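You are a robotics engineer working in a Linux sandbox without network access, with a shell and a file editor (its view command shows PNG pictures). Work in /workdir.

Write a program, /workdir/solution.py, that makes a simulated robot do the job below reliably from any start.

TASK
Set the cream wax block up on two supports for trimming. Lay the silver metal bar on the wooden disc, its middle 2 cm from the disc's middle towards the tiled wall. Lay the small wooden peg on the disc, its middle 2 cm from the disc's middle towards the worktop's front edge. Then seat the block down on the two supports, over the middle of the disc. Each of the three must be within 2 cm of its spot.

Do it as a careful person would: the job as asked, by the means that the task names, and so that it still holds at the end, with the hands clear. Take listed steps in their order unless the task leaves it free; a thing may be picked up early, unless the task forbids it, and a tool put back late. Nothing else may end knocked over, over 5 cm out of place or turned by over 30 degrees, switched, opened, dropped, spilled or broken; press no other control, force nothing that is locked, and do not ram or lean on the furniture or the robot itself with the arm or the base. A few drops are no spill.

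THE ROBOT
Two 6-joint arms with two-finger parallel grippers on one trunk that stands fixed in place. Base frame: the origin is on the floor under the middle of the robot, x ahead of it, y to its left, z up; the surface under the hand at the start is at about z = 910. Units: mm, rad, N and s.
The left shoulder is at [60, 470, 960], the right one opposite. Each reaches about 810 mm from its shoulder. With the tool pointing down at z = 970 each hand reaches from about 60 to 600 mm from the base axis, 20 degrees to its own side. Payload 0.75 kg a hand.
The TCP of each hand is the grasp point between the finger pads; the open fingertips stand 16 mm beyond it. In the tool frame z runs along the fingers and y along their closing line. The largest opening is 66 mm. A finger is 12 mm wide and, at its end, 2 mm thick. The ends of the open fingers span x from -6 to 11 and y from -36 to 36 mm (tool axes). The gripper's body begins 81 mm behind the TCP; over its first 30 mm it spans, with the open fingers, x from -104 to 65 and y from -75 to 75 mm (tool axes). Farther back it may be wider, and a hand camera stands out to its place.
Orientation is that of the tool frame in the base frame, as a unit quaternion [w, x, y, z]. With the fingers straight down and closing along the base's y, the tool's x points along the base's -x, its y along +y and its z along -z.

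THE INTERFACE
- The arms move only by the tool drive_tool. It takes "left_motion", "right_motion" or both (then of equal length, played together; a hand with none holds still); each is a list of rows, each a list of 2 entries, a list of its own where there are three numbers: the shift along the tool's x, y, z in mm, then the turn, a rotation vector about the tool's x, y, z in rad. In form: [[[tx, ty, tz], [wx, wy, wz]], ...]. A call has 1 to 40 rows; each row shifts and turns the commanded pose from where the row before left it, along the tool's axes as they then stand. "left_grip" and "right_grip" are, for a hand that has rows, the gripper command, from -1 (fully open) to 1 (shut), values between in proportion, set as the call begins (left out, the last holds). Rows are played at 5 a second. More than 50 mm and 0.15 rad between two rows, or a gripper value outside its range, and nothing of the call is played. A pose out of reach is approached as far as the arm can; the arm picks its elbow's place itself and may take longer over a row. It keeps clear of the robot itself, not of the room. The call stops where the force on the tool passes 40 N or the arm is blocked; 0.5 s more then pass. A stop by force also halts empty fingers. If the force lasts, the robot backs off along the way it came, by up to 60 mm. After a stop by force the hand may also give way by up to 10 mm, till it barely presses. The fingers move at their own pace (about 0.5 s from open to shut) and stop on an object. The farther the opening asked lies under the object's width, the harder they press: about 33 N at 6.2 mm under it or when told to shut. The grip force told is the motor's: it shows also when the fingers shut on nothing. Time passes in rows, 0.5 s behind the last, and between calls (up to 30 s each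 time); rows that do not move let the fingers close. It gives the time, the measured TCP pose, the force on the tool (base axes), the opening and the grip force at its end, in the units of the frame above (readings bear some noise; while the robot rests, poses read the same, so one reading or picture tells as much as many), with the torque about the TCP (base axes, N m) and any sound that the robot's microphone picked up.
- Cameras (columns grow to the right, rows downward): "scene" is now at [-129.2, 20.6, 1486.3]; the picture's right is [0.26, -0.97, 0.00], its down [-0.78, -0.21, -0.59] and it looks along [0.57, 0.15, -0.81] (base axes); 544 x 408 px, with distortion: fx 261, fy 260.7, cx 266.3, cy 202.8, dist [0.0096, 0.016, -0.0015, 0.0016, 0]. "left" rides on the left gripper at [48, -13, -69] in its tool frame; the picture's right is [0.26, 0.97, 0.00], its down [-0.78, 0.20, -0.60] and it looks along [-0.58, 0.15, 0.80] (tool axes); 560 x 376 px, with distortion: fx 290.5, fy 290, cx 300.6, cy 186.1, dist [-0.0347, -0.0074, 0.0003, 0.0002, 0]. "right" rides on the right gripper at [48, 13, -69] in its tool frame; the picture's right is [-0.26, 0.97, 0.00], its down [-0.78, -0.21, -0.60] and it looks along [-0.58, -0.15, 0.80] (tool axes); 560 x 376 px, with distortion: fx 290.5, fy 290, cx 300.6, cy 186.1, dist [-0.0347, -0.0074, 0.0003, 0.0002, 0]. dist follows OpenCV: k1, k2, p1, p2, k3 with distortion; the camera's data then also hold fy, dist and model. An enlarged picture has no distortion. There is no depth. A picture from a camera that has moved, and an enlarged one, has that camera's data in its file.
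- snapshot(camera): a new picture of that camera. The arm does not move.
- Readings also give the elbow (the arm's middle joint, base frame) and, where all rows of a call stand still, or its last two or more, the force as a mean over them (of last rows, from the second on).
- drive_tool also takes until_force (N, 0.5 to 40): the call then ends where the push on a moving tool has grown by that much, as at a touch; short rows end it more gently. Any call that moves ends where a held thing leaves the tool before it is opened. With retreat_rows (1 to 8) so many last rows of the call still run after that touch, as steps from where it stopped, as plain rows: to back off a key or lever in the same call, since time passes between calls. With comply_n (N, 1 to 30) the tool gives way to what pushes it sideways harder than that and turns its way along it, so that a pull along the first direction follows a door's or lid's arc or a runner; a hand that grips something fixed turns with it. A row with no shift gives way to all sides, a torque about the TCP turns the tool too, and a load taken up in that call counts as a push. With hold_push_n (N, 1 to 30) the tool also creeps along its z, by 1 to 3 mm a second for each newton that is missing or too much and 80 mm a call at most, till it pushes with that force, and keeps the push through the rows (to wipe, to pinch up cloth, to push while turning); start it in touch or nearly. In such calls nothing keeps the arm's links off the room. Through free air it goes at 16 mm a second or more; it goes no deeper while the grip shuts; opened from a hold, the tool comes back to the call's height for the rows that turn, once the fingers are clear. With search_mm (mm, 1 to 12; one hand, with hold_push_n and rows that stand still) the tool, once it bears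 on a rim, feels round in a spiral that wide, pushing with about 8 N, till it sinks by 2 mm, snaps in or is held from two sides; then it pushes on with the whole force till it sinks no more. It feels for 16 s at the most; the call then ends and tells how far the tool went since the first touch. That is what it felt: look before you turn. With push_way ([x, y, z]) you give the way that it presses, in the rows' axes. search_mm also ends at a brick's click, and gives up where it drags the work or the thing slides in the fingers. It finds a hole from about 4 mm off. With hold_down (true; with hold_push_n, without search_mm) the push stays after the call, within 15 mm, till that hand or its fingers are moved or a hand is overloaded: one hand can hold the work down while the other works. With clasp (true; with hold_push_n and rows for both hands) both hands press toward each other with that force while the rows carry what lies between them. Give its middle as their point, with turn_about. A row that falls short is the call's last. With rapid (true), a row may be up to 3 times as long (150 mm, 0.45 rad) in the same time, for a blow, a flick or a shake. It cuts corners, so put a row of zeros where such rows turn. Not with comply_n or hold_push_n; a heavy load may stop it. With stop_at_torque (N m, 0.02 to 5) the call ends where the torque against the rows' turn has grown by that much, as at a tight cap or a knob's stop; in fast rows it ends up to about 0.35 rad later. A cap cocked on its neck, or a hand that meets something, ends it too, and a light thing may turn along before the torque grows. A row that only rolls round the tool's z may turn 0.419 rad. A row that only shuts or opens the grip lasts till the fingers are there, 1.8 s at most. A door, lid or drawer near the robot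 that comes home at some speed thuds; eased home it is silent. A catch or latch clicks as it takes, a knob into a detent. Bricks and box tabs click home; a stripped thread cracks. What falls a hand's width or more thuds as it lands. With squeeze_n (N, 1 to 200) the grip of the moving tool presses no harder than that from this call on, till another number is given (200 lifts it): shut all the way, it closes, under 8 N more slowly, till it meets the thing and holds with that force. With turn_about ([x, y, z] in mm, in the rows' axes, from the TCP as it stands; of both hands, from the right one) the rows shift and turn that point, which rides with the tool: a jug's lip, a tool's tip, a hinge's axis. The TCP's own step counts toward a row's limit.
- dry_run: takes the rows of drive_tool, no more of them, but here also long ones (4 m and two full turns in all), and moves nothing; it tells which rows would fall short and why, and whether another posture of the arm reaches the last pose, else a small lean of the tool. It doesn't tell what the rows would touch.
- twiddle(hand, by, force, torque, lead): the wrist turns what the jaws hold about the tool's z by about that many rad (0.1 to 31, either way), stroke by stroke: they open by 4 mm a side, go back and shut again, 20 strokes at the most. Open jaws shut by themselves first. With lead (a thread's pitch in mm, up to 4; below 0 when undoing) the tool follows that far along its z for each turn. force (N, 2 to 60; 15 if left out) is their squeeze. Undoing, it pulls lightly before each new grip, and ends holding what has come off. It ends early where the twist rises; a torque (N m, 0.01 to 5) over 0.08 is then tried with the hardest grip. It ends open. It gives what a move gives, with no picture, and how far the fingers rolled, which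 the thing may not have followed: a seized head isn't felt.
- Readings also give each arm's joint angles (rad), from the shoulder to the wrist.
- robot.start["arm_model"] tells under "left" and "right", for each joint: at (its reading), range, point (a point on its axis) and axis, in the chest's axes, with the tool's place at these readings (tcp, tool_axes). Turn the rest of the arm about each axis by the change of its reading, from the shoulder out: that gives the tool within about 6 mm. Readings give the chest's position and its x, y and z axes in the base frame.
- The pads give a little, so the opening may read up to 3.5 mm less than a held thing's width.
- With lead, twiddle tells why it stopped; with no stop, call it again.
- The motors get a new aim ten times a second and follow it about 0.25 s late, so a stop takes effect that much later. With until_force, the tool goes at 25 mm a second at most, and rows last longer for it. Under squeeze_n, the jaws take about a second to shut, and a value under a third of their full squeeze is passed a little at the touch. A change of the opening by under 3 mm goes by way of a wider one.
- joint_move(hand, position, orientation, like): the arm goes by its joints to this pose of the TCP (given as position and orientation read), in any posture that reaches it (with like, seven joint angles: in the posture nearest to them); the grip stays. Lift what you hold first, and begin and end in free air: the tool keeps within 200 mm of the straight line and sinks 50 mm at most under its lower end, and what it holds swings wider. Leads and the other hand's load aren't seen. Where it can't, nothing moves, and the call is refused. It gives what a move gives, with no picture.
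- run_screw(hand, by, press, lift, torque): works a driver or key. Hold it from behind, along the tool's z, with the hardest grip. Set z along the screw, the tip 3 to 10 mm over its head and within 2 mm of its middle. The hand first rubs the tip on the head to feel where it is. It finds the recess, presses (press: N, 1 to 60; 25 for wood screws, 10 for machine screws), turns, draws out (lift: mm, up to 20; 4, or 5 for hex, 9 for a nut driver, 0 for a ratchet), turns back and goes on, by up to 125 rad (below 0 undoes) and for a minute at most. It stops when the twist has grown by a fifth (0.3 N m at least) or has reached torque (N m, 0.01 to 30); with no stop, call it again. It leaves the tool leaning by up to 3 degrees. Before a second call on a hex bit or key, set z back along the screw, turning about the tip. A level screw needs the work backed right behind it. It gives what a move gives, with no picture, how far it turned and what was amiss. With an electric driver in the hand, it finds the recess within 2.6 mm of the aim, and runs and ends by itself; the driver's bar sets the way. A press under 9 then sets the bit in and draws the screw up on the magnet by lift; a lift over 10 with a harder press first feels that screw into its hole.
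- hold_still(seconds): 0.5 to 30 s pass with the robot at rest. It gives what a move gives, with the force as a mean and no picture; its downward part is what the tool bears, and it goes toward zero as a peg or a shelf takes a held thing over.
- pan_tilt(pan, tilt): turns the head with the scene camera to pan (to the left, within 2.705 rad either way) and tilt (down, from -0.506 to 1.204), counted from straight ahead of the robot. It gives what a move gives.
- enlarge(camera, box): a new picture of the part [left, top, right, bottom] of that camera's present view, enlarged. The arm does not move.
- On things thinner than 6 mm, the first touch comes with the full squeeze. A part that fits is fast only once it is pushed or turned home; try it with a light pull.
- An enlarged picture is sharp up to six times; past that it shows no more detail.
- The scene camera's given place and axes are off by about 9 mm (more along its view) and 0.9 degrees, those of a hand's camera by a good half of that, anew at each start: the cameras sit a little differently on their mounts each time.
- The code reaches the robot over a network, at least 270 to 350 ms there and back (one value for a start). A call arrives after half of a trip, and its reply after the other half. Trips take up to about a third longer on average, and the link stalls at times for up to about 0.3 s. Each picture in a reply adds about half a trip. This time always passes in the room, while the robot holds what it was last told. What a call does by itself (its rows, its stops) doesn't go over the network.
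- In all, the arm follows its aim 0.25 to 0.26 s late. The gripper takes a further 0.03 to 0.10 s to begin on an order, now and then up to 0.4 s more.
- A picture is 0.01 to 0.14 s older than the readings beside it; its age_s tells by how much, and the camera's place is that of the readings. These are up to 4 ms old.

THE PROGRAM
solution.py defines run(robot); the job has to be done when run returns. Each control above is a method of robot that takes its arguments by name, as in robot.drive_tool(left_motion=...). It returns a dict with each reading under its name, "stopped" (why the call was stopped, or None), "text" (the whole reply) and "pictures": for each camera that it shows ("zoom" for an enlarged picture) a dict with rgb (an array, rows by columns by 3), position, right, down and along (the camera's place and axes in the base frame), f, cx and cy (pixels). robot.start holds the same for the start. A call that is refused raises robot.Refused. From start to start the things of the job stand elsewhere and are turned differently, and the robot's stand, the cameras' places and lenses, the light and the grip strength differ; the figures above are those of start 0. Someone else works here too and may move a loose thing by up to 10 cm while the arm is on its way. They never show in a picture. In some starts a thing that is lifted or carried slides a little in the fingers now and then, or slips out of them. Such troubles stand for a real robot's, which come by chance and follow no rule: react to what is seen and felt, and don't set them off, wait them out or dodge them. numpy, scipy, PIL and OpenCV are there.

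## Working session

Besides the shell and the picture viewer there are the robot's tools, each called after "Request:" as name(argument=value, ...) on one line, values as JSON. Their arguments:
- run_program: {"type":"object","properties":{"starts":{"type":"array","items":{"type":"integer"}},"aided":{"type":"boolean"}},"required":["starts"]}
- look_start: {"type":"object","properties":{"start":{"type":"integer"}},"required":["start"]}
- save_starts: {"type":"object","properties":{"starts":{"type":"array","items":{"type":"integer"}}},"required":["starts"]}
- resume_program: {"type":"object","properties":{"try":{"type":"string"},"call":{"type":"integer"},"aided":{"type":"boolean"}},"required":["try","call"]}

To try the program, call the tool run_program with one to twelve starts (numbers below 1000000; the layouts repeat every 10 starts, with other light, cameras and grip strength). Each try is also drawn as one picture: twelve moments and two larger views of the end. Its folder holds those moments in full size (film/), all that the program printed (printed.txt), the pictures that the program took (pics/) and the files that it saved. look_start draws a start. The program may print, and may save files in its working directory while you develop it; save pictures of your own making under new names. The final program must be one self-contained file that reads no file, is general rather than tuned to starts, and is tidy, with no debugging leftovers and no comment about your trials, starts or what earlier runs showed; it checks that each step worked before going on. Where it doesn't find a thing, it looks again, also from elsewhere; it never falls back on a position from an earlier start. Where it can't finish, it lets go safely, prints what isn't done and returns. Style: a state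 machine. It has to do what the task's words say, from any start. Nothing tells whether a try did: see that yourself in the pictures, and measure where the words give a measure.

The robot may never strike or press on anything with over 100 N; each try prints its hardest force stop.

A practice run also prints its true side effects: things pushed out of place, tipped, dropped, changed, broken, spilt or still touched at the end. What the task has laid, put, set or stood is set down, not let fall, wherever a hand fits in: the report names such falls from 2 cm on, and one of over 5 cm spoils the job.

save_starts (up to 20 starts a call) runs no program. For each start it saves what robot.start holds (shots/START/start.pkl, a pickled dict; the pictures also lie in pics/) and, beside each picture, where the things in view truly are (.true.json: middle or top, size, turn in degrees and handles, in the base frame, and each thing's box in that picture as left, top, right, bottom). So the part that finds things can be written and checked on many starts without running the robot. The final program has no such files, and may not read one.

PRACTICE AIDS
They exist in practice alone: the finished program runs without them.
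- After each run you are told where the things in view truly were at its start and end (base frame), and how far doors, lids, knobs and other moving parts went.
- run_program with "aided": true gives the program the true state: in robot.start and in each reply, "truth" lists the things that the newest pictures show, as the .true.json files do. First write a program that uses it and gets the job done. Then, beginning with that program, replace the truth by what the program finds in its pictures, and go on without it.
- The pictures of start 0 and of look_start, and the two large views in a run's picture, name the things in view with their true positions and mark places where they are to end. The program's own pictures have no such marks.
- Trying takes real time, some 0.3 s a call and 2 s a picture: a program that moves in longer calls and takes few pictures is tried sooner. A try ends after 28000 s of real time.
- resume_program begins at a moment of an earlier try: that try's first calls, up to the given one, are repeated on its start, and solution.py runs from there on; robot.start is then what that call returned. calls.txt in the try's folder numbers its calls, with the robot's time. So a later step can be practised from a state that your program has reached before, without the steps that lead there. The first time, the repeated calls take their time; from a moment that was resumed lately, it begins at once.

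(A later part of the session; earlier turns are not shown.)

```bash
cd /workdir; cat src/a_*.py src/b_*.py src/c_*.py
```

```text
"""Sets a wax block up on two supports, a metal bar and a wooden peg, on a wooden disc.

The head camera finds the things by their outlines and maps the worktop's speckle.
Each hand camera finds its own true pose on that map, which corrects the arm's
readings.  A state machine takes each thing through find, plan, approach, grasp,
carry, set down and check, and goes back a step wherever a check fails.

Lengths are in mm.  Poses are 4 x 4 matrices in the base frame.
"""
import itertools
from collections import Counter, namedtuple

import cv2
import numpy as np
from numpy.lib.stride_tricks import sliding_window_view
from scipy.optimize import least_squares, linprog
from scipy.spatial import cKDTree
from scipy.spatial.transform import Rotation

WORKTOP_Z = 910.0
WORK_AREA = ((255.0, -420.0), (765.0, 540.0))    # corners of the part that is searched
MAP_AREA = ((240.0, -480.0), (860.0, 600.0))
TO_WALL = np.array([1.0, 0.0, 0.0])
UP = np.array([0.0, 0.0, 1.0])


# ---------------------------------------------------------------- geometry

def pose_of(position=(0, 0, 0), rotation=np.eye(3)):
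    pose = np.eye(4)
    pose[:3, :3], pose[:3, 3] = rotation, position
    return pose


def turn(axis, degrees):
    """Rotation matrix about the axis 'x', 'y' or 'z'."""
    return rotation_of(np.eye(3)["xyz".index(axis)] * np.radians(degrees))


def rotation_of(vector):
    return cv2.Rodrigues(np.array(vector, float))[0]


def vector_of(rotation):
    return Rotation.from_matrix(rotation).as_rotvec()


def apply(pose, points):
    return np.asarray(points, float) @ pose[:3, :3].T + pose[:3, 3]


def inverse(pose):
    return pose_of(-pose[:3, :3].T @ pose[:3, 3], pose[:3, :3].T)


def shifted(pose, shift):
    return pose_of(pose[:3, 3] + shift, pose[:3, :3])


def nudged(pose, step):
    """The pose shifted by step[:3] and turned about its own origin by step[3:] (base axes)."""
    return pose_of(pose[:3, 3] + step[:3], rotation_of(step[3:]) @ pose[:3, :3])


def step_between(start, end):
    return np.r_[end[:3, 3] - start[:3, 3], vector_of(end[:3, :3] @ start[:3, :3].T)]


def yaw_of(pose):
    return np.degrees(np.arctan2(pose[1, 0], pose[0, 0]))


def tilt_of(pose):
    return np.degrees(np.arccos(np.clip(pose[2, 2], -1, 1)))


def levelled(pose, z):
    """The pose laid flat at this height."""
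    return pose_of([*pose[:2, 3], z], turn("z", yaw_of(pose)))


def half_turn(degrees):
    """The angle of a line, brought into -90 .. 90 degrees."""
    return (degrees + 90) % 180 - 90


def unit(vectors):
    return vectors / np.maximum(np.linalg.norm(vectors, axis=-1, keepdims=True), 1e-9)


def ramp(value, zero_at, one_at):
    return np.clip((value - zero_at) / (one_at - zero_at), 0, 1)


def blur(image, sigma):
    return cv2.GaussianBlur(image.astype(np.float32), (0, 0), sigma)


def grown(mask, radius):
    kernel = cv2.getStructuringElement(cv2.MORPH_ELLIPSE, (2 * radius + 1,) * 2)
    return cv2.dilate(mask.astype(np.uint8), kernel) > 0


def onto_level(eye, points, z):
    """Where the rays from the eye through the points meet the level plane at z."""
    rays = points - eye
    return eye + rays * ((z - eye[2]) / rays[..., 2:])


def box_points(x, y, z, spacing=20.0):
    axes = [np.linspace(low, high, int(np.ceil((high - low) / spacing)) + 1)
            for low, high in (x, y, z)]
    return np.array(list(itertools.product(*axes)))


def level_grid(low, high, step, z):
    """Points of a level plane: rows run along x, columns along y."""
    x, y = np.meshgrid(np.arange(low[0], high[0], step), np.arange(low[1], high[1], step),
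                       indexing="ij")
    return np.stack([x, y, np.full(x.shape, z)], axis=-1)


# ---------------------------------------------------------------- pictures

def robot_mask(light):
    """Where the robot hides the room: wide black areas that come in from the picture's rim."""
    black = ~grown(light > np.percentile(light, 80) - 0.9, 3)
    _, labels = cv2.connectedComponents(black.astype(np.uint8))
    at_rim = np.r_[labels[0], labels[-1], labels[:, 0], labels[:, -1]]
    return grown(black & np.isin(labels, at_rim), 6).astype(np.float32)


class View:
    """A picture with its lens and its camera's pose."""

    def __init__(self, picture):
        axes = np.array([picture["right"], picture["down"], picture["along"]]).T
        self.pose = pose_of(picture["position"], Rotation.from_matrix(axes).as_matrix())
        self.focal = np.array([picture["f"], picture.get("fy", picture["f"])])
        self.centre = np.array([picture["cx"], picture["cy"]])
        self.dist = np.array(picture.get("dist", np.zeros(5)), float)
        red, green, blue = np.moveaxis(np.log(blur(picture["rgb"], 0.8) + 8), -1, 0)
        # Brightness and two hues, as logarithms: light and colour cast only shift them.
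        self.colour = np.dstack([(red + 2 * green + blue) / 4, red - green, green - blue])
        self.size = np.array(red.shape[::-1])
        self.robot = robot_mask(self.colour[..., 0])

    @property
    def eye(self):
        return self.pose[:3, 3]

    def project(self, points, pose=None):
        local = apply(inverse(self.pose if pose is None else pose), points)
        depth = np.maximum(local[..., 2], 1e-3)
        x, y = local[..., 0] / depth, local[..., 1] / depth
        k1, k2, p1, p2, k3 = self.dist
        r2 = np.minimum(x * x + y * y, 3.0)
        gain = 1 + r2 * (k1 + r2 * (k2 + r2 * k3))
        x, y = np.clip(x, -5, 5), np.clip(y, -5, 5)
        bent = np.stack([x * gain + 2 * p1 * x * y + p2 * (r2 + 2 * x * x),
                         y * gain + 2 * p2 * x * y + p1 * (r2 + 2 * y * y)], axis=-1)
        return bent * self.focal + self.centre

    def shows(self, pixels, margin=2):
        return np.all((pixels >= margin) & (pixels <= self.size - 1 - margin), axis=-1)

    def scale_at(self, points):
        """Pixels per mm at these points."""
        return self.focal[0] / np.maximum((points - self.eye) @ self.pose[:3, 2], 1.0)


def sample(image, pixels):
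    """The image's values at a two-dimensional array of pixel positions."""
    return cv2.remap(image, pixels.astype(np.float32), None, cv2.INTER_LINEAR,
                     borderMode=cv2.BORDER_REPLICATE)


# ---------------------------------------------------------------- the worktop as a map

def speckle(view, grid):
    """The worktop's speckle seen from above, at even contrast, and where it shows."""
    pixels = view.project(grid)
    rays = view.eye - grid
    resolved = view.scale_at(grid) * rays[..., 2] / np.linalg.norm(rays, axis=-1) > 0.3
    light = sample(view.colour[..., 0], pixels)
    edges = np.abs(blur(light, 1.0) - blur(light, 3.5)) > 0.1
    valid = ~grown(edges | ~view.shows(pixels) | (sample(view.robot, pixels) > 0), 3) & resolved
    weight = blur(valid, 3.0) + 1e-3
    pattern = (blur(light, 0.7) - blur(light * valid, 3.0) / weight) * valid
    contrast = np.sqrt(blur(pattern ** 2, 8.0) / (blur(valid, 8.0) + 1e-3) + 0.004 ** 2)
    return np.clip(pattern / contrast, -2.5, 2.5).astype(np.float32), valid


class SpeckleMap:
    """The worktop's speckle at 1 mm a pixel; tells where a hand camera truly is."""

    PATCH = 28

    def __init__(self, views):
        self.grid = level_grid(*MAP_AREA, 1.0, WORKTOP_Z)
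        patterns, valid = zip(*(speckle(view, self.grid) for view in views))
        self.pattern = (np.sum(patterns, 0) / np.maximum(np.sum(valid, 0), 1)).astype(np.float32)

    def matches(self, view, reach):
        """Pairs of worktop points: where the view's pose puts a patch, and where the map has it."""
        pattern, valid = speckle(view, self.grid)
        padded = np.pad(self.pattern, reach)
        size, stride = self.PATCH, self.PATCH // 2
        cover = cv2.boxFilter(valid.astype(np.float32), -1, (size, size), anchor=(0, 0))
        seen, mapped = [], []
        for i, j in np.argwhere(cover[:-size:stride, :-size:stride] > 0.6) * stride:
            patch = pattern[i:i + size, j:j + size]
            window = padded[i:i + size + 2 * reach, j:j + size + 2 * reach]
            score = cv2.matchTemplate(window, patch, cv2.TM_CCORR) / (cover[i, j] * size * size)
            a, b = np.unravel_index(score.argmax(), score.shape)
            if score[a, b] > 0.3 and 0 < a < 2 * reach and 0 < b < 2 * reach:
                shift = [a + peak_offset(*score[a - 1:a + 2, b]) - reach,
                         b + peak_offset(*score[a, b - 1:b + 2]) - reach, 0]
                seen.append(self.grid[i, j] + [(size - 1) / 2, (size - 1) / 2, 0])
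                mapped.append(seen[-1] + shift)
        return np.array(seen), np.array(mapped)

    def locate(self, view):
        """Corrects the view's pose.  Gives the matched pixels and map points, or None."""
        given = view.pose
        for reach, tolerance in ((60, 3.0), (12, 2.0), (4, 1.2)):
            seen, mapped = self.matches(view, reach)
            agree = agreeing(seen, mapped, tolerance)
            if agree.sum() < (7 if reach > 4 else max(14, len(seen) / 2)):
                view.pose = given
                return None
            pixels, points = view.project(seen[agree]), mapped[agree]
            view.pose = camera_from_points(view, given, pixels, points)[0]
        return pixels, points


def peak_offset(before, peak, after):
    """Where the parabola through three values peaks, counted from the middle one."""
    return 0.5 * (after - before) / np.maximum(2 * peak - before - after, 1e-6)


def agreeing(seen, mapped, tolerance):
    """Which of the matches agree on one view of a plane."""
    if len(seen) < 7:
        return np.zeros(len(seen), bool)
    _, mask = cv2.findHomography(seen[:, :2], mapped[:, :2], cv2.RANSAC, tolerance,
                                 maxIters=20000, confidence=0.999)
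    return mask.ravel() > 0


def camera_from_points(view, expected, pixels, points):
    """The camera pose near the expected one that shows the points at the pixels; its misfit."""
    scale = view.scale_at(points)[:, None]
    doubt = np.array([15, 15, 15, 0.08, 0.08, 0.08])

    def misfit(step):
        error = (view.project(points, nudged(expected, step)) - pixels) / scale
        return np.r_[error.ravel() / 0.3, step / doubt]

    fit = least_squares(misfit, step_between(expected, view.pose), x_scale=doubt, loss="soft_l1")
    return nudged(expected, fit.x), fit.fun[:-6]


def levelling(head_eye, sightings):
    """The small turn of the head camera that makes its map agree with the hand cameras' views."""
    pivot = np.vstack([points for _, _, points in sightings]).mean(0)

    def correction(tilt):
        rotation = rotation_of([*tilt, 0])
        return pose_of(pivot - rotation @ pivot, rotation)

    def misfit(unknowns):
        move, errors = correction(unknowns[:2]), [unknowns[:2] / 0.02]
        for (view, pixels, points), step in zip(sightings, unknowns[2:].reshape(-1, 6)):
            points = onto_level(apply(move, head_eye), apply(move, points), WORKTOP_Z)
            error = view.project(points, nudged(view.pose, step)) - pixels
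            errors.append((error / view.scale_at(points)[:, None]).ravel() / 0.3)
        return np.concatenate(errors)

    fit = least_squares(misfit, np.zeros(2 + 6 * len(sightings)), x_scale="jac", loss="soft_l1")
    return correction(fit.x[:2])


# ---------------------------------------------------------------- the things' shapes

class Part:
    """A convex part: the hull of some points, rounded off by a radius."""

    def __init__(self, core, radius, is_box=False):
        self.core, self.radius, self.is_box = np.array(core, float), radius, is_box
        self.low, self.high = self.core.min(0) - radius, self.core.max(0) + radius

    def lies_at(self, points):
        """Which of the points are over, in or under this part (all in the thing's frame)."""
        if not self.is_box:
            return np.linalg.norm(points[:, :2], axis=1) < self.high[0]
        return np.all(((points > self.low) & (points < self.high))[:, :2], axis=1)

    def hides(self, points, eye):
        """Which of the points lie behind or inside this part (all in the thing's frame)."""
        if not self.is_box:
            return np.zeros(len(points), bool)
        rays = eye - points + 1e-9
        low = (self.core.min(0) - 0.8 * self.radius - points) / rays
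        high = (self.core.max(0) + 0.8 * self.radius - points) / rays
        return np.maximum(np.minimum(low, high).max(1), 0) < np.maximum(low, high).min(1)


def box(x, y, z, radius):
    spans = [(low + radius, high - radius) for low, high in (x, y, z)]
    return Part(list(itertools.product(*spans)), radius, is_box=True)


def drum(diameter, z, radius):
    ring = (diameter / 2 - radius) * np.exp(2j * np.pi * np.arange(60) / 60)
    return Part([(p.real, p.imag, h) for h in (z[0] + radius, z[1] - radius) for p in ring], radius)


def wooden(tint):
    return ramp(tint[..., 1] + tint[..., 2], 0.22, 0.36) * ramp(tint[..., 1], 0.0, 0.06)


def creamy(tint):
    return (ramp(tint[..., 2], 0.03, 0.07) * ramp(tint[..., 1] + tint[..., 2], 0.36, 0.26)
            * ramp(tint[..., 0], -0.6, -0.3))


def silvery(tint):
    return (ramp(np.abs(tint[..., 2]), 0.14, 0.07) * ramp(tint[..., 0], -1.3, -1.0)
            * (0.5 + 0.5 * ramp(np.abs(tint[..., 0]), 0.05, 0.25)))


def dark(tint):
    return ramp(tint[..., 0], -0.3, -0.6)


# A thing's frame: origin in the middle of its underside, x along its length, z up.
# 'likeness' rates a colour, given relative to the worktop's, from 0 to 1.
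# 'period' is the turn, in degrees, after which the thing looks the same; 0 if it is round.
# 'sure' is the rating from which a search takes something for the thing.
Shape = namedtuple("Shape", "size parts likeness period sure", defaults=[0.72])


def bar_shape(width, height, rails, **traits):
    """Two solid ends, joined by thin rails that fill these spans of x, y and z."""
    ends = [box(x, (-width / 2, width / 2), (0, height), 0.5) for x in ((-55, -31), (31, 55))]
    return Shape((110, width, height), ends + [box(*rails, 0.5)], silvery, **traits)


# How the bar may come to rest after a fall.  On its edge, its underside faces -y.
OVERTURNED, ON_EDGE = "overturned bar", "bar on its edge"

SHAPES = {
    "disc": Shape((120, 120, 14), [drum(119.4, (0, 14), 1.0)], wooden, 0),
    "pitcher": Shape((124, 124, 112), [drum(116, (109, 112), 1.0)], dark, 0, 0.55),    # its mouth
    "peg": Shape((64, 10, 10), [box((-32, 32), (-5, 5), (0, 10), 1.5)], wooden, 180),
    "bar": bar_shape(22, 12, rails=((-54, 54), (-11, 11), (0, 2.5)), period=180),
    OVERTURNED: bar_shape(22, 12, rails=((-33, 33), (-11, 11), (9.5, 12)), period=180),
    ON_EDGE: bar_shape(12, 22, rails=((-33, 33), (-6, -3.5), (0, 22)), period=360, sure=0.82),
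    "block": Shape((80, 56, 28), [box((-38, -2), (-25, 25), (16, 28), 3.5),
                                  box((2, 38), (-25, 25), (16, 28), 3.5),
                                  box((-40, 40), (-28, 28), (0, 18), 3.5)], creamy, 180),
}
DISC_TOP = WORKTOP_Z + SHAPES["disc"].size[2]
< truncated lines 365-416 >
...ast, 1.5)]


def outline(shape, pose, eye, spacing):
    """Points on the shape's outline as seen from the eye, and their outward normals.

    Both are in the thing's frame.
    """
    eye = apply(inverse(pose), eye)
    pieces = []
    for part in shape.parts:
        along = unit(np.clip(eye, part.core.min(0), part.core.max(0)) - eye - 1e-6)
        across = unit(np.cross(along, np.eye(3)[np.abs(along).argmin()]))
        local = (part.core - eye) @ np.array([across, np.cross(along, across), along]).T
        flat = (local[:, :2] / local[:, 2:] * 1000).astype(np.float32)
        corners = part.core[cv2.convexHull(flat, returnPoints=False)[:, 0]]
        sides = np.roll(corners, -1, axis=0) - corners
        lengths = np.linalg.norm(np.cross(sides, unit(corners + sides / 2 - eye)), axis=1) + 1e-9
        ends = np.cumsum(lengths)
        way = np.arange(min(spacing, ends[-1]) / 2, ends[-1], spacing)
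        side = np.searchsorted(ends, way)
        points = corners[side] + sides[side] * (1 - (ends[side] - way) / lengths[side])[:, None]
        normals = unit(np.cross(sides[side], points - eye))
        normals *= np.sign(np.sum(normals * (points - part.core.mean(0)), axis=1))[:, None]
        points = points + normals * part.radius
        shown = np.ones(len(points), bool)
        for other in shape.parts:
            if other is not part:
                shown &= ~other.hides(points, eye)
        pieces.append((points, normals, shown))
    points, normals, shown = map(np.concatenate, zip(*pieces))
    return (points[shown], normals[shown]) if shown.any() else (points, normals)


def facing(normals):
    """Splits an outline into its ends and its sides: a mere line in a picture has no ends."""
    ends = np.abs(normals[:, 0]) > 0.3
    return ends, ~ends


def inner_points(shape):
    """Points well inside the thing (its own frame), where its colour is read."""
    cores = [part.core for part in shape.parts[:2]]
    return np.vstack([core.mean(0) + (core[::1 + len(core) // 16] - core.mean(0)) * share
                      for core in cores for share in (0.3, 0.7)])


# ---------------------------------------------------------------- finding things

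EDGE_WEIGHTS = np.array([1.0, 1.5, 2.0], np.float32)    # of brightness and the two hues
SEEN = 0.6     # rating from which a thing counts as seen where it is expected
PLAIN = 0.8    # rating from which the way it lies counts as seen too

# Doubts: how far a pose may be off, as shifts and turns in the thing's own axes.
ON_LEVEL = np.array([30, 30, 0.05, 0.002, 0.002, 0.5])    # it lies flat
TILTED = np.array([30, 30, 0.05, 0.1, 0.1, 0.5])          # it rests on an edge
UNSURE = np.array([30, 30, 5, 0.1, 0.1, 0.5])             # two views are to tell its height too
IN_HAND = np.array([10, 1.5, 5, 0.03, 0.3, 0.02])         # it is between the fingers

Marks = namedtuple("Marks", "view points normals found way weight in_sight")
Fit = namedtuple("Fit", "pose support shown likeness")


def doubt_about(pose):
    return TILTED if tilt_of(pose) > 1 else ON_LEVEL


def worktop_colour(view):
    """The worktop's colour in this picture: that of the least coloured of its bright pixels."""
    pixels = view.project(level_grid(*MAP_AREA, 6.0, WORKTOP_Z))
    colours = sample(view.colour, pixels)[view.shows(pixels) & (sample(view.robot, pixels) == 0)]
    if len(colours) < 20:
        colours = view.colour.reshape(-1, 3)
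    warmth = colours[:, 1] + colours[:, 2]
    return np.median(colours[np.abs(warmth - np.percentile(warmth, 25)) < 0.08], axis=0)


def unhidden(points, eye, others):
    """Which of the points none of the other things hides from the eye."""
    clear = np.ones(len(points), bool)
    for name, pose in others.items():
        for part in SHAPES[name].parts:
            clear &= ~part.hides(apply(inverse(pose), points), apply(inverse(pose), eye))
    return clear


def edges_near(view, points, normals, reach, others):
    """For outline points, the nearest clear edge in the picture within the reach (mm).

    Gives the edge's pixel, its direction, its weight and whether the point is in sight.
    """
    pixels = view.project(points)
    outward = view.project(points + normals) - pixels
    scale = np.maximum(np.linalg.norm(outward, axis=1), 1e-3)
    offsets = np.linspace(-reach, reach, 33)
    line = pixels[:, None] + outward[:, None] * offsets[:, None]
    gap = (outward * np.maximum(0.6, 1.2 / scale)[:, None])[:, None]
    jump = sample(view.colour, line + gap) - sample(view.colour, line - gap)
    strength = np.linalg.norm(jump * EDGE_WEIGHTS, axis=-1)
    inner = strength[:, 1:-1]
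    peaks = (inner >= strength[:, :-2]) & (inner >= strength[:, 2:])
    rating = peaks * np.sqrt(inner) * (1 - 0.6 * np.abs(offsets[1:-1]) / reach)
    rows, best = np.arange(len(points)), rating.argmax(1) + 1
    fine = peak_offset(strength[rows, best - 1], strength[rows, best], strength[rows, best + 1])
    offset = offsets[best] + np.clip(fine, -1, 1) * (offsets[1] - offsets[0])
    found = pixels + outward * offset[:, None]
    in_sight = view.shows(pixels, 4) & (sample(view.robot, np.stack([pixels, found])).max(0) == 0)
    in_sight &= unhidden(points, view.eye, others)
    weight = in_sight * peaks.any(1) * ramp(strength[rows, best], 0.03, 0.1)
    return found, outward / scale[:, None] ** 2, weight, in_sight


def fit_shape(shape, views, start, others, doubt=ON_LEVEL, reach=6.0):
    """Moves the shape from the start pose onto its outline in the views, where nothing hides it."""
    doubt = np.array([*doubt[:5], doubt[5] if shape.period else 0.001])

    def moved_by(step):
        return start @ nudged(np.eye(4), step)

    step = np.zeros(6)
    for span in (reach, reach, 0.6 * reach, 3.0, 2.0, 2.0):
        pose = moved_by(step)
        marks = []
        for view in views:
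            points, normals = outline(shape, pose, view.eye, 2.0)
            marks.append(Marks(view, points, normals, *edges_near(
                view, apply(pose, points), normals @ pose[:3, :3].T, span, others)))
        weight = np.concatenate([mark.weight for mark in marks])

        def gaps(trial):
            moved = moved_by(trial)
            return np.concatenate([
                np.sum((mark.view.project(apply(moved, mark.points)) - mark.found) * mark.way, 1)
                for mark in marks])

        gap = gaps(step)
        slopes = np.array([gaps(step + 1e-4 * axis) - gap for axis in np.eye(6)]).T / 1e-4
        change = np.zeros(6)
        for _ in range(6):
            trust = weight / (1 + ((gap + slopes @ change) / (0.25 * span)) ** 2)
            change = np.linalg.solve((slopes.T * trust) @ slopes + np.diag(doubt ** -2.0),
                                     -slopes.T @ (trust * gap) - step / doubt ** 2)
        step = step + change
    pose = moved_by(step)
    in_sight = np.concatenate([mark.in_sight for mark in marks])
    on_edge = weight * ramp(np.abs(gaps(step)), 1.8, 0.9)
    ends, sides = (on_edge[group].sum() / max(in_sight[group].sum(), 4)
                   for group in facing(np.vstack([mark.normals for mark in marks])))
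    return Fit(pose, np.sqrt(ends * sides), max(mark.in_sight.mean() for mark in marks),
               max(likeness_at(shape, view, pose, others) for view in views))


def fit_thing(name, views, start, others, doubt=ON_LEVEL):
    """Fits a thing in its usual form or, where that is not plainly right, in its best one."""
    return max((fit_shape(SHAPES[form], views, start, others, doubt) for form in forms_of(name)),
               key=lambda fit: min(rating_of(fit), PLAIN))


def fit_in_space(name, views, near, others):
    """Fits a thing to two views, which also tell its height and its tilt."""
    best = fit_thing(name, views, near, others, UNSURE)
    for rises in itertools.product((0, -7, 7, -14, 14), repeat=2):
        heights = ends_of(name, near)[:, 2] + rises
        if rating_of(best) < PLAIN and heights.min() > WORKTOP_Z - 4:
            fit = fit_thing(name, views, slid(name, near, views[0].eye, heights), others, UNSURE)
            if rating_of(fit) > max(rating_of(best) + 0.1, PLAIN):
                best = fit
    return best


def likeness_at(shape, view, pose, others):
    points = apply(pose, inner_points(shape))
    pixels = view.project(points)[None]
    in_sight = view.shows(pixels) & (sample(view.robot, pixels) == 0)
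    in_sight &= unhidden(points, view.eye, others)
    tint = sample(view.colour, pixels)[in_sight] - worktop_colour(view)
    return (shape.likeness(tint).sum() + 0.5) / (len(tint) + 1)


def rating_of(fit):
    return fit.support * ramp(fit.likeness, 0.0, 0.5) * ramp(fit.shown, 0.05, 0.3)


def candidates(shape, view, cell):
    """The best level pose of the shape in each cell of the work area, by outline and colour."""
    smooth = blur(view.colour * EDGE_WEIGHTS, 0.8)
    by_x, by_y = (cv2.Sobel(smooth, cv2.CV_32F, *order) / 2 for order in ((1, 0), (0, 1)))
    slack = np.ones((3, 3), np.uint8)
    edges = [cv2.dilate(ramp(np.linalg.norm(by_x * np.cos(a) + by_y * np.sin(a), axis=-1),
                             0.05, 0.25).astype(np.float32), slack)
             for a in np.arange(8) * np.pi / 8]
    layers = [edges[k] - 0.5 * edges[k - 4] for k in range(8)]
    layers.append(shape.likeness(view.colour - worktop_colour(view)).astype(np.float32))
    layers = [layer * (1 - view.robot) for layer in layers]
    step, margin = 2.0, 150
    count, middle_z = int(cell / step), WORKTOP_Z + inner_points(shape)[:, 2].mean()
    found = []
    for x, y, z in level_grid(*WORK_AREA, cell, WORKTOP_Z).reshape(-1, 3):
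        middle = np.array([x + cell / 2, y + cell / 2, z])
        pixels = view.project(level_grid((x - margin, y - margin),
                                         (x + cell + margin, y + cell + margin), step, middle_z))
        in_sight, rim = view.shows(pixels), int(margin / step)
        if not in_sight[rim:-rim, rim:-rim].any():
            continue
        stack = np.array([sample(layer, pixels) * in_sight for layer in layers])
        windows = sliding_window_view(stack, (count, count), axis=(1, 2))

        def gather(layer, points):
            """The layers' mean over the points, for each shift of them within the cell."""
            flat = onto_level(view.eye, points, middle_z)
            i, j = np.clip(np.round((flat - middle)[:, :2] / step) + rim, 0, 2 * rim).astype(int).T
            return windows[layer, i, j].sum(0) / max(len(points), 1)

        best = []
        for yaw in range(0, shape.period, 5) or [0]:
            pose = pose_of(middle, turn("z", yaw))
            points, normals = outline(shape, pose, view.eye, 4.0)
            way = view.project(apply(pose, points + normals)) - view.project(apply(pose, points))
            layer = np.round(np.arctan2(way[:, 1], way[:, 0]) * 8 / np.pi).astype(int) % 8
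            ends, sides = (np.maximum(gather(layer[group], apply(pose, points[group])), 0)
                           for group in facing(normals))
            score = np.sqrt(ends * sides) * (0.2 + gather(8, apply(pose, inner_points(shape))))
            i, j = np.unravel_index(score.argmax(), score.shape)
            best.append((score[i, j], pose_of((x + i * step, y + j * step, z), pose[:3, :3])))
        found.append(max(best, key=lambda entry: entry[0]))
    return found


def blends_in(name, pose):
    """The peg has the disc's colour, so that on the disc its outline is faint."""
    return name == "peg" and abs(pose[2, 3] - DISC_TOP) < 3


def peg_on_wood(views, near, reach):
    """The pose of the peg on the disc, by the dark line round its foot; None if there is none."""
    view = min(views, key=lambda view: np.linalg.norm(view.project(near) / view.size - 0.5))
    shape, side = SHAPES["peg"], 2 * reach + 1
    core, height, margin = shape.parts[0].core, shape.size[2], 70
    middle = np.array([*near[:2], DISC_TOP + height])
    grid = level_grid(middle - reach - margin, middle + reach + margin + 0.5, 1.0, middle[2])
    tint = sample(view.colour, view.project(grid)) - worktop_colour(view)
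    layers = np.float32([tint[..., 0], wooden(tint)])
    windows = sliding_window_view(layers, (side, side), axis=(1, 2))

    def gather(points):
        """Brightness and woodenness at the points, for each shift of them within the reach."""
        flat = np.round(onto_level(view.eye, points, middle[2]) - middle)
        i, j, _ = np.clip(flat + margin, 0, 2 * margin).astype(int).T
        return windows[:, i, j]

    best, best_score = None, 0.57
    for yaw in range(0, 180, 3):
        pose = pose_of(middle - UP * height, turn("z", yaw))
        points, normals = outline(shape, pose, view.eye, 2.0)
        on_top = np.clip(points, core.min(0), core.max(0)) * [1, 1, 0] + UP * height
        top, wood = gather(apply(pose, on_top))
        rim, beyond = (gather(apply(pose, points + gap * normals))[0] for gap in (0.8, 7.0))
        line = wood * ramp(top - rim, -0.02, 0.06) * (0.4 + 0.6 * ramp(beyond - rim, -0.02, 0.06))
        edges = [group & (sign * normals[:, axis] > 0)
                 for axis, group in enumerate(facing(normals)) for sign in (1, -1)]
        by_edge = [line[edge].sum(0) / max(edge.sum(), 1) for edge in edges]
        score = blur(np.prod(by_edge, 0) ** 0.25, 0.7)
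        i, j = np.unravel_index(score.argmax(), score.shape)
        if score[i, j] > best_score:
            best, best_score = shifted(pose, [i - reach, j - reach, 0]), score[i, j]
    return best


def edge_pose(views, near, others):
    """The pose of the bar if it stands on its edge near this pose, else None.

    One view alone cannot tell: there the outline may be that of a bar lying flat.
    """
    flat = fit_thing("bar", views, near, others, UNSURE)
    guesses = [near @ pose_of([0, y, 0], turn("z", yaw)) for y in (-5, 5) for yaw in (0, 180)]
    best = max((fit_shape(SHAPES[ON_EDGE], views, guess, others, UNSURE) for guess in guesses),
               key=rating_of)
    return best.pose if rating_of(best) > max(rating_of(flat) + 0.08, 0.75) else None


def search(name, views, others, cell=128, height_doubt=0.0):
    """The pose of the thing, if any of the views shows it clearly in the work area; else None."""
    shape = SHAPES[name]
    found = [(score, pose, view) for view in views for score, pose in candidates(shape, view, cell)
             if view.scale_at(pose[:3, 3]) > 0.7]
    found.sort(key=lambda entry: -entry[0])
    fits = []
    for (_, level, view), form in itertools.product(found[:8], forms_of(name)):
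        for pose in settled(form, level, view.eye, others):
            doubt = doubt_about(pose) + [0, 0, height_doubt, 0, 0, 0]
            fits.append(fit_shape(SHAPES[form], [view], pose, others, doubt, reach=4.0))
    best = max(fits, default=None,
               key=lambda fit: rating_of(fit) * (1 + fit.shown) - tilt_of(fit.pose) / 150)
    return best.pose if best and rating_of(best) > shape.sure and best.shown > 0.4 else None
```

```bash
cd /workdir; sed -n 78,140p src/c_shapes.py; cat dev/t36.py; cat dev/t33.py
```

```text
                                  box((2, 38), (-25, 25), (16, 28), 3.5),
                                  box((-40, 40), (-28, 28), (0, 18), 3.5)], creamy, 180),
}
DISC_TOP = WORKTOP_Z + SHAPES["disc"].size[2]


def forms_of(name):
    """The shapes in which a thing can be taken as it lies: the bar serves either way up."""
    return (name, OVERTURNED) if name == "bar" else (name,)


def footprint(name, margin=0.0, spacing=3.0):
    """Points all over a thing's underside, in its own frame."""
    x, y = np.array(SHAPES[name].size[:2]) / 2 + margin
    return box_points((-x, x), (-y, y), (0, 0), spacing)


def resting_pose(name, pose, things):
    """How a thing comes to lie if it is let down there, onto the worktop or the other things."""
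    pose, underside = levelled(pose, 0), footprint(name, margin=-3)
    ground = np.full(len(underside), WORKTOP_Z)
    for other, place in things.items():
        points = apply(inverse(levelled(place, 0)) @ pose, underside)
        for part in SHAPES[other].parts:
            ground = np.maximum(ground, part.lies_at(points) * (place[2, 3] + part.high[2]))
    hollow = np.min([np.where(part.lies_at(underside), part.low[2], SHAPES[name].size[2])
                     for part in SHAPES[name].parts], axis=0)
    slope_x, slope_y, z = linprog(UP, -underside - UP, hollow - ground, bounds=(None, None)).x
    return pose @ pose_of(UP * z, rotation_of(np.arctan([slope_y, -slope_x, 0])))


def ends_of(name, pose):
    return apply(pose, np.outer([-0.5, 0.5], [SHAPES[name].size[0], 0, 0]))


def slid(name, pose, eye, heights):
    """The pose that looks like this one from the eye, but has its two ends at these heights."""
    tail, head = (onto_level(eye, end, z) for end, z in zip(ends_of(name, pose), heights))
    swing = rotation_of(np.cross(pose[:3, 0], unit(head - tail)))
    return pose_of((tail + head) / 2, swing @ pose[:3, :3])


def settled(name, pose, eye, things):
    """The poses along the eye's line of sight through this one in which the thing can rest."""
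    if not SHAPES[name].period:
        return [pose]
    options = []
    for z in WORKTOP_Z + np.arange(0, 30, 2):
        below = {other: place for other, place in things.items() if place[2, 3] < z + 5}
        rest = resting_pose(name, slid(name, pose, eye, (z, z)), below)
        if tilt_of(rest) > 1:
            heights = ends_of(name, rest)[:, 2] - rest[2, 3] + z
            rest = resting_pose(name, slid(name, pose, eye, heights), below)
        options.append((abs(rest[2, 3] - z), rest))
    least = min(gap for gap, _ in options)
    return [rest for gap, rest in options if gap <= max(least, 1.5)]


def outline(shape, pose, eye, spacing):
    """Points on the shape's outline as seen from the eye, and their outward normals.

    Both are in the thing's frame.
    """
from lib import *
def show(f): return '%s yaw %.0f pitch %.0f roll %.0f r %.2f sh %.2f'%(f.pose[:3,3].round(),yaw_of(f.pose),57*f.pose[2,0],57*f.pose[2,1],rating_of(f),f.shown)
ims=[]
for a in sys.argv[1:]:
    run,c,name=a.split(':');c=int(c)
    r=Rec(run);k=[k for k,s in enumerate(r.states) if s['call']==c][0];st=r.states[k];o={a:p for a,p in st['things'].items() if a!=name}
    print(a,r.truth(c+6,name),[(s['call'],s['state'],name in s['things'] and s['things'][name][:3,3].round()) for s in r.states[k+1:k+4]])
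    views=[r.view(c+i) for i in range(1,7)]
    found=sorted([(s,p,v) for v in views for s,p in candidates(SHAPES[name],v,128)],key=lambda e:-e[0])[:8]
    fs=[]
    for (s,p,v),form in itertools.product(found,forms_of(name)):
      for q in settled(form,p,v.eye,o):
        f=fit_shape(SHAPES[form],[v],q,o,doubt_about(q),4.0)
        fs.append((f,form,v,'%s %d -> %s %d'%(p[:2,3],yaw_of(p),q[:3,3].round(),tilt_of(q))))
    fs.sort(key=lambda x:-rating_of(x[0])*(1+x[0].shown))
    for f in fs[:4]:print('   ',f[3],show(f[0]))
    f,form,v,_=fs[0];ims.append(cv2.resize(draw(v.rgb,v,[(SHAPES[form],f.pose)],2,(480,360)),(400,300)))
cv2.imwrite('/workdir/pics/m.png',np.hstack(ims))
from lib import *
def show(f): return '%s yaw %.0f tilt %.0f r %.2f'%(f.pose[:3,3].round(1),yaw_of(f.pose),tilt_of(f.pose),rating_of(f))
def sp(p): return None if p is None else '%s yaw %.0f tilt %.0f'%(p[:3,3].round(),yaw_of(p),tilt_of(p))
for run in sys.argv[1:]:
    r=Rec(run)
    for k,st in enumerate(r.states):
        c=st['call']
        if st['state']=='find' and k and c+6 in r.poses:
            j=Job.__new__(Job);j.things=dict(st['things']);j.bare=st['bare'];j.overview=[r.view(c+i) for i in range(1,7)]
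            if r.states[k-1]['state'] in('approach','grasp'): j.things.pop(st['name'],None)
            old=dict(j.things);t=time.time();j.find()
            print(run,c,'find %.0fs'%(time.time()-t),[(n,sp(j.things.get(n)),r.truth(c+6,n)) for n in STEPS if n not in old or n not in j.things or np.linalg.norm(old[n]-j.things[n])>3])
        if st['state']=='approach' and c+3 in r.poses and c+2 in r.poses:
            n=st['name'];vs=[r.view(c+2),r.view(c+3)];o={a:p for a,p in st['things'].items() if a!=n}
            a=fit_shape(SHAPES[n],vs,st['things'][n],o,UNSURE);t=time.time();b=fit_in_space(n,vs,st['things'][n],o)
            if rating_of(a)<.8 or np.abs(a.pose-b.pose).max()>0: print(run,c,'approach %.0fs'%(time.time()-t),n,show(a),'->',show(b),r.truth(c+3,n))
```

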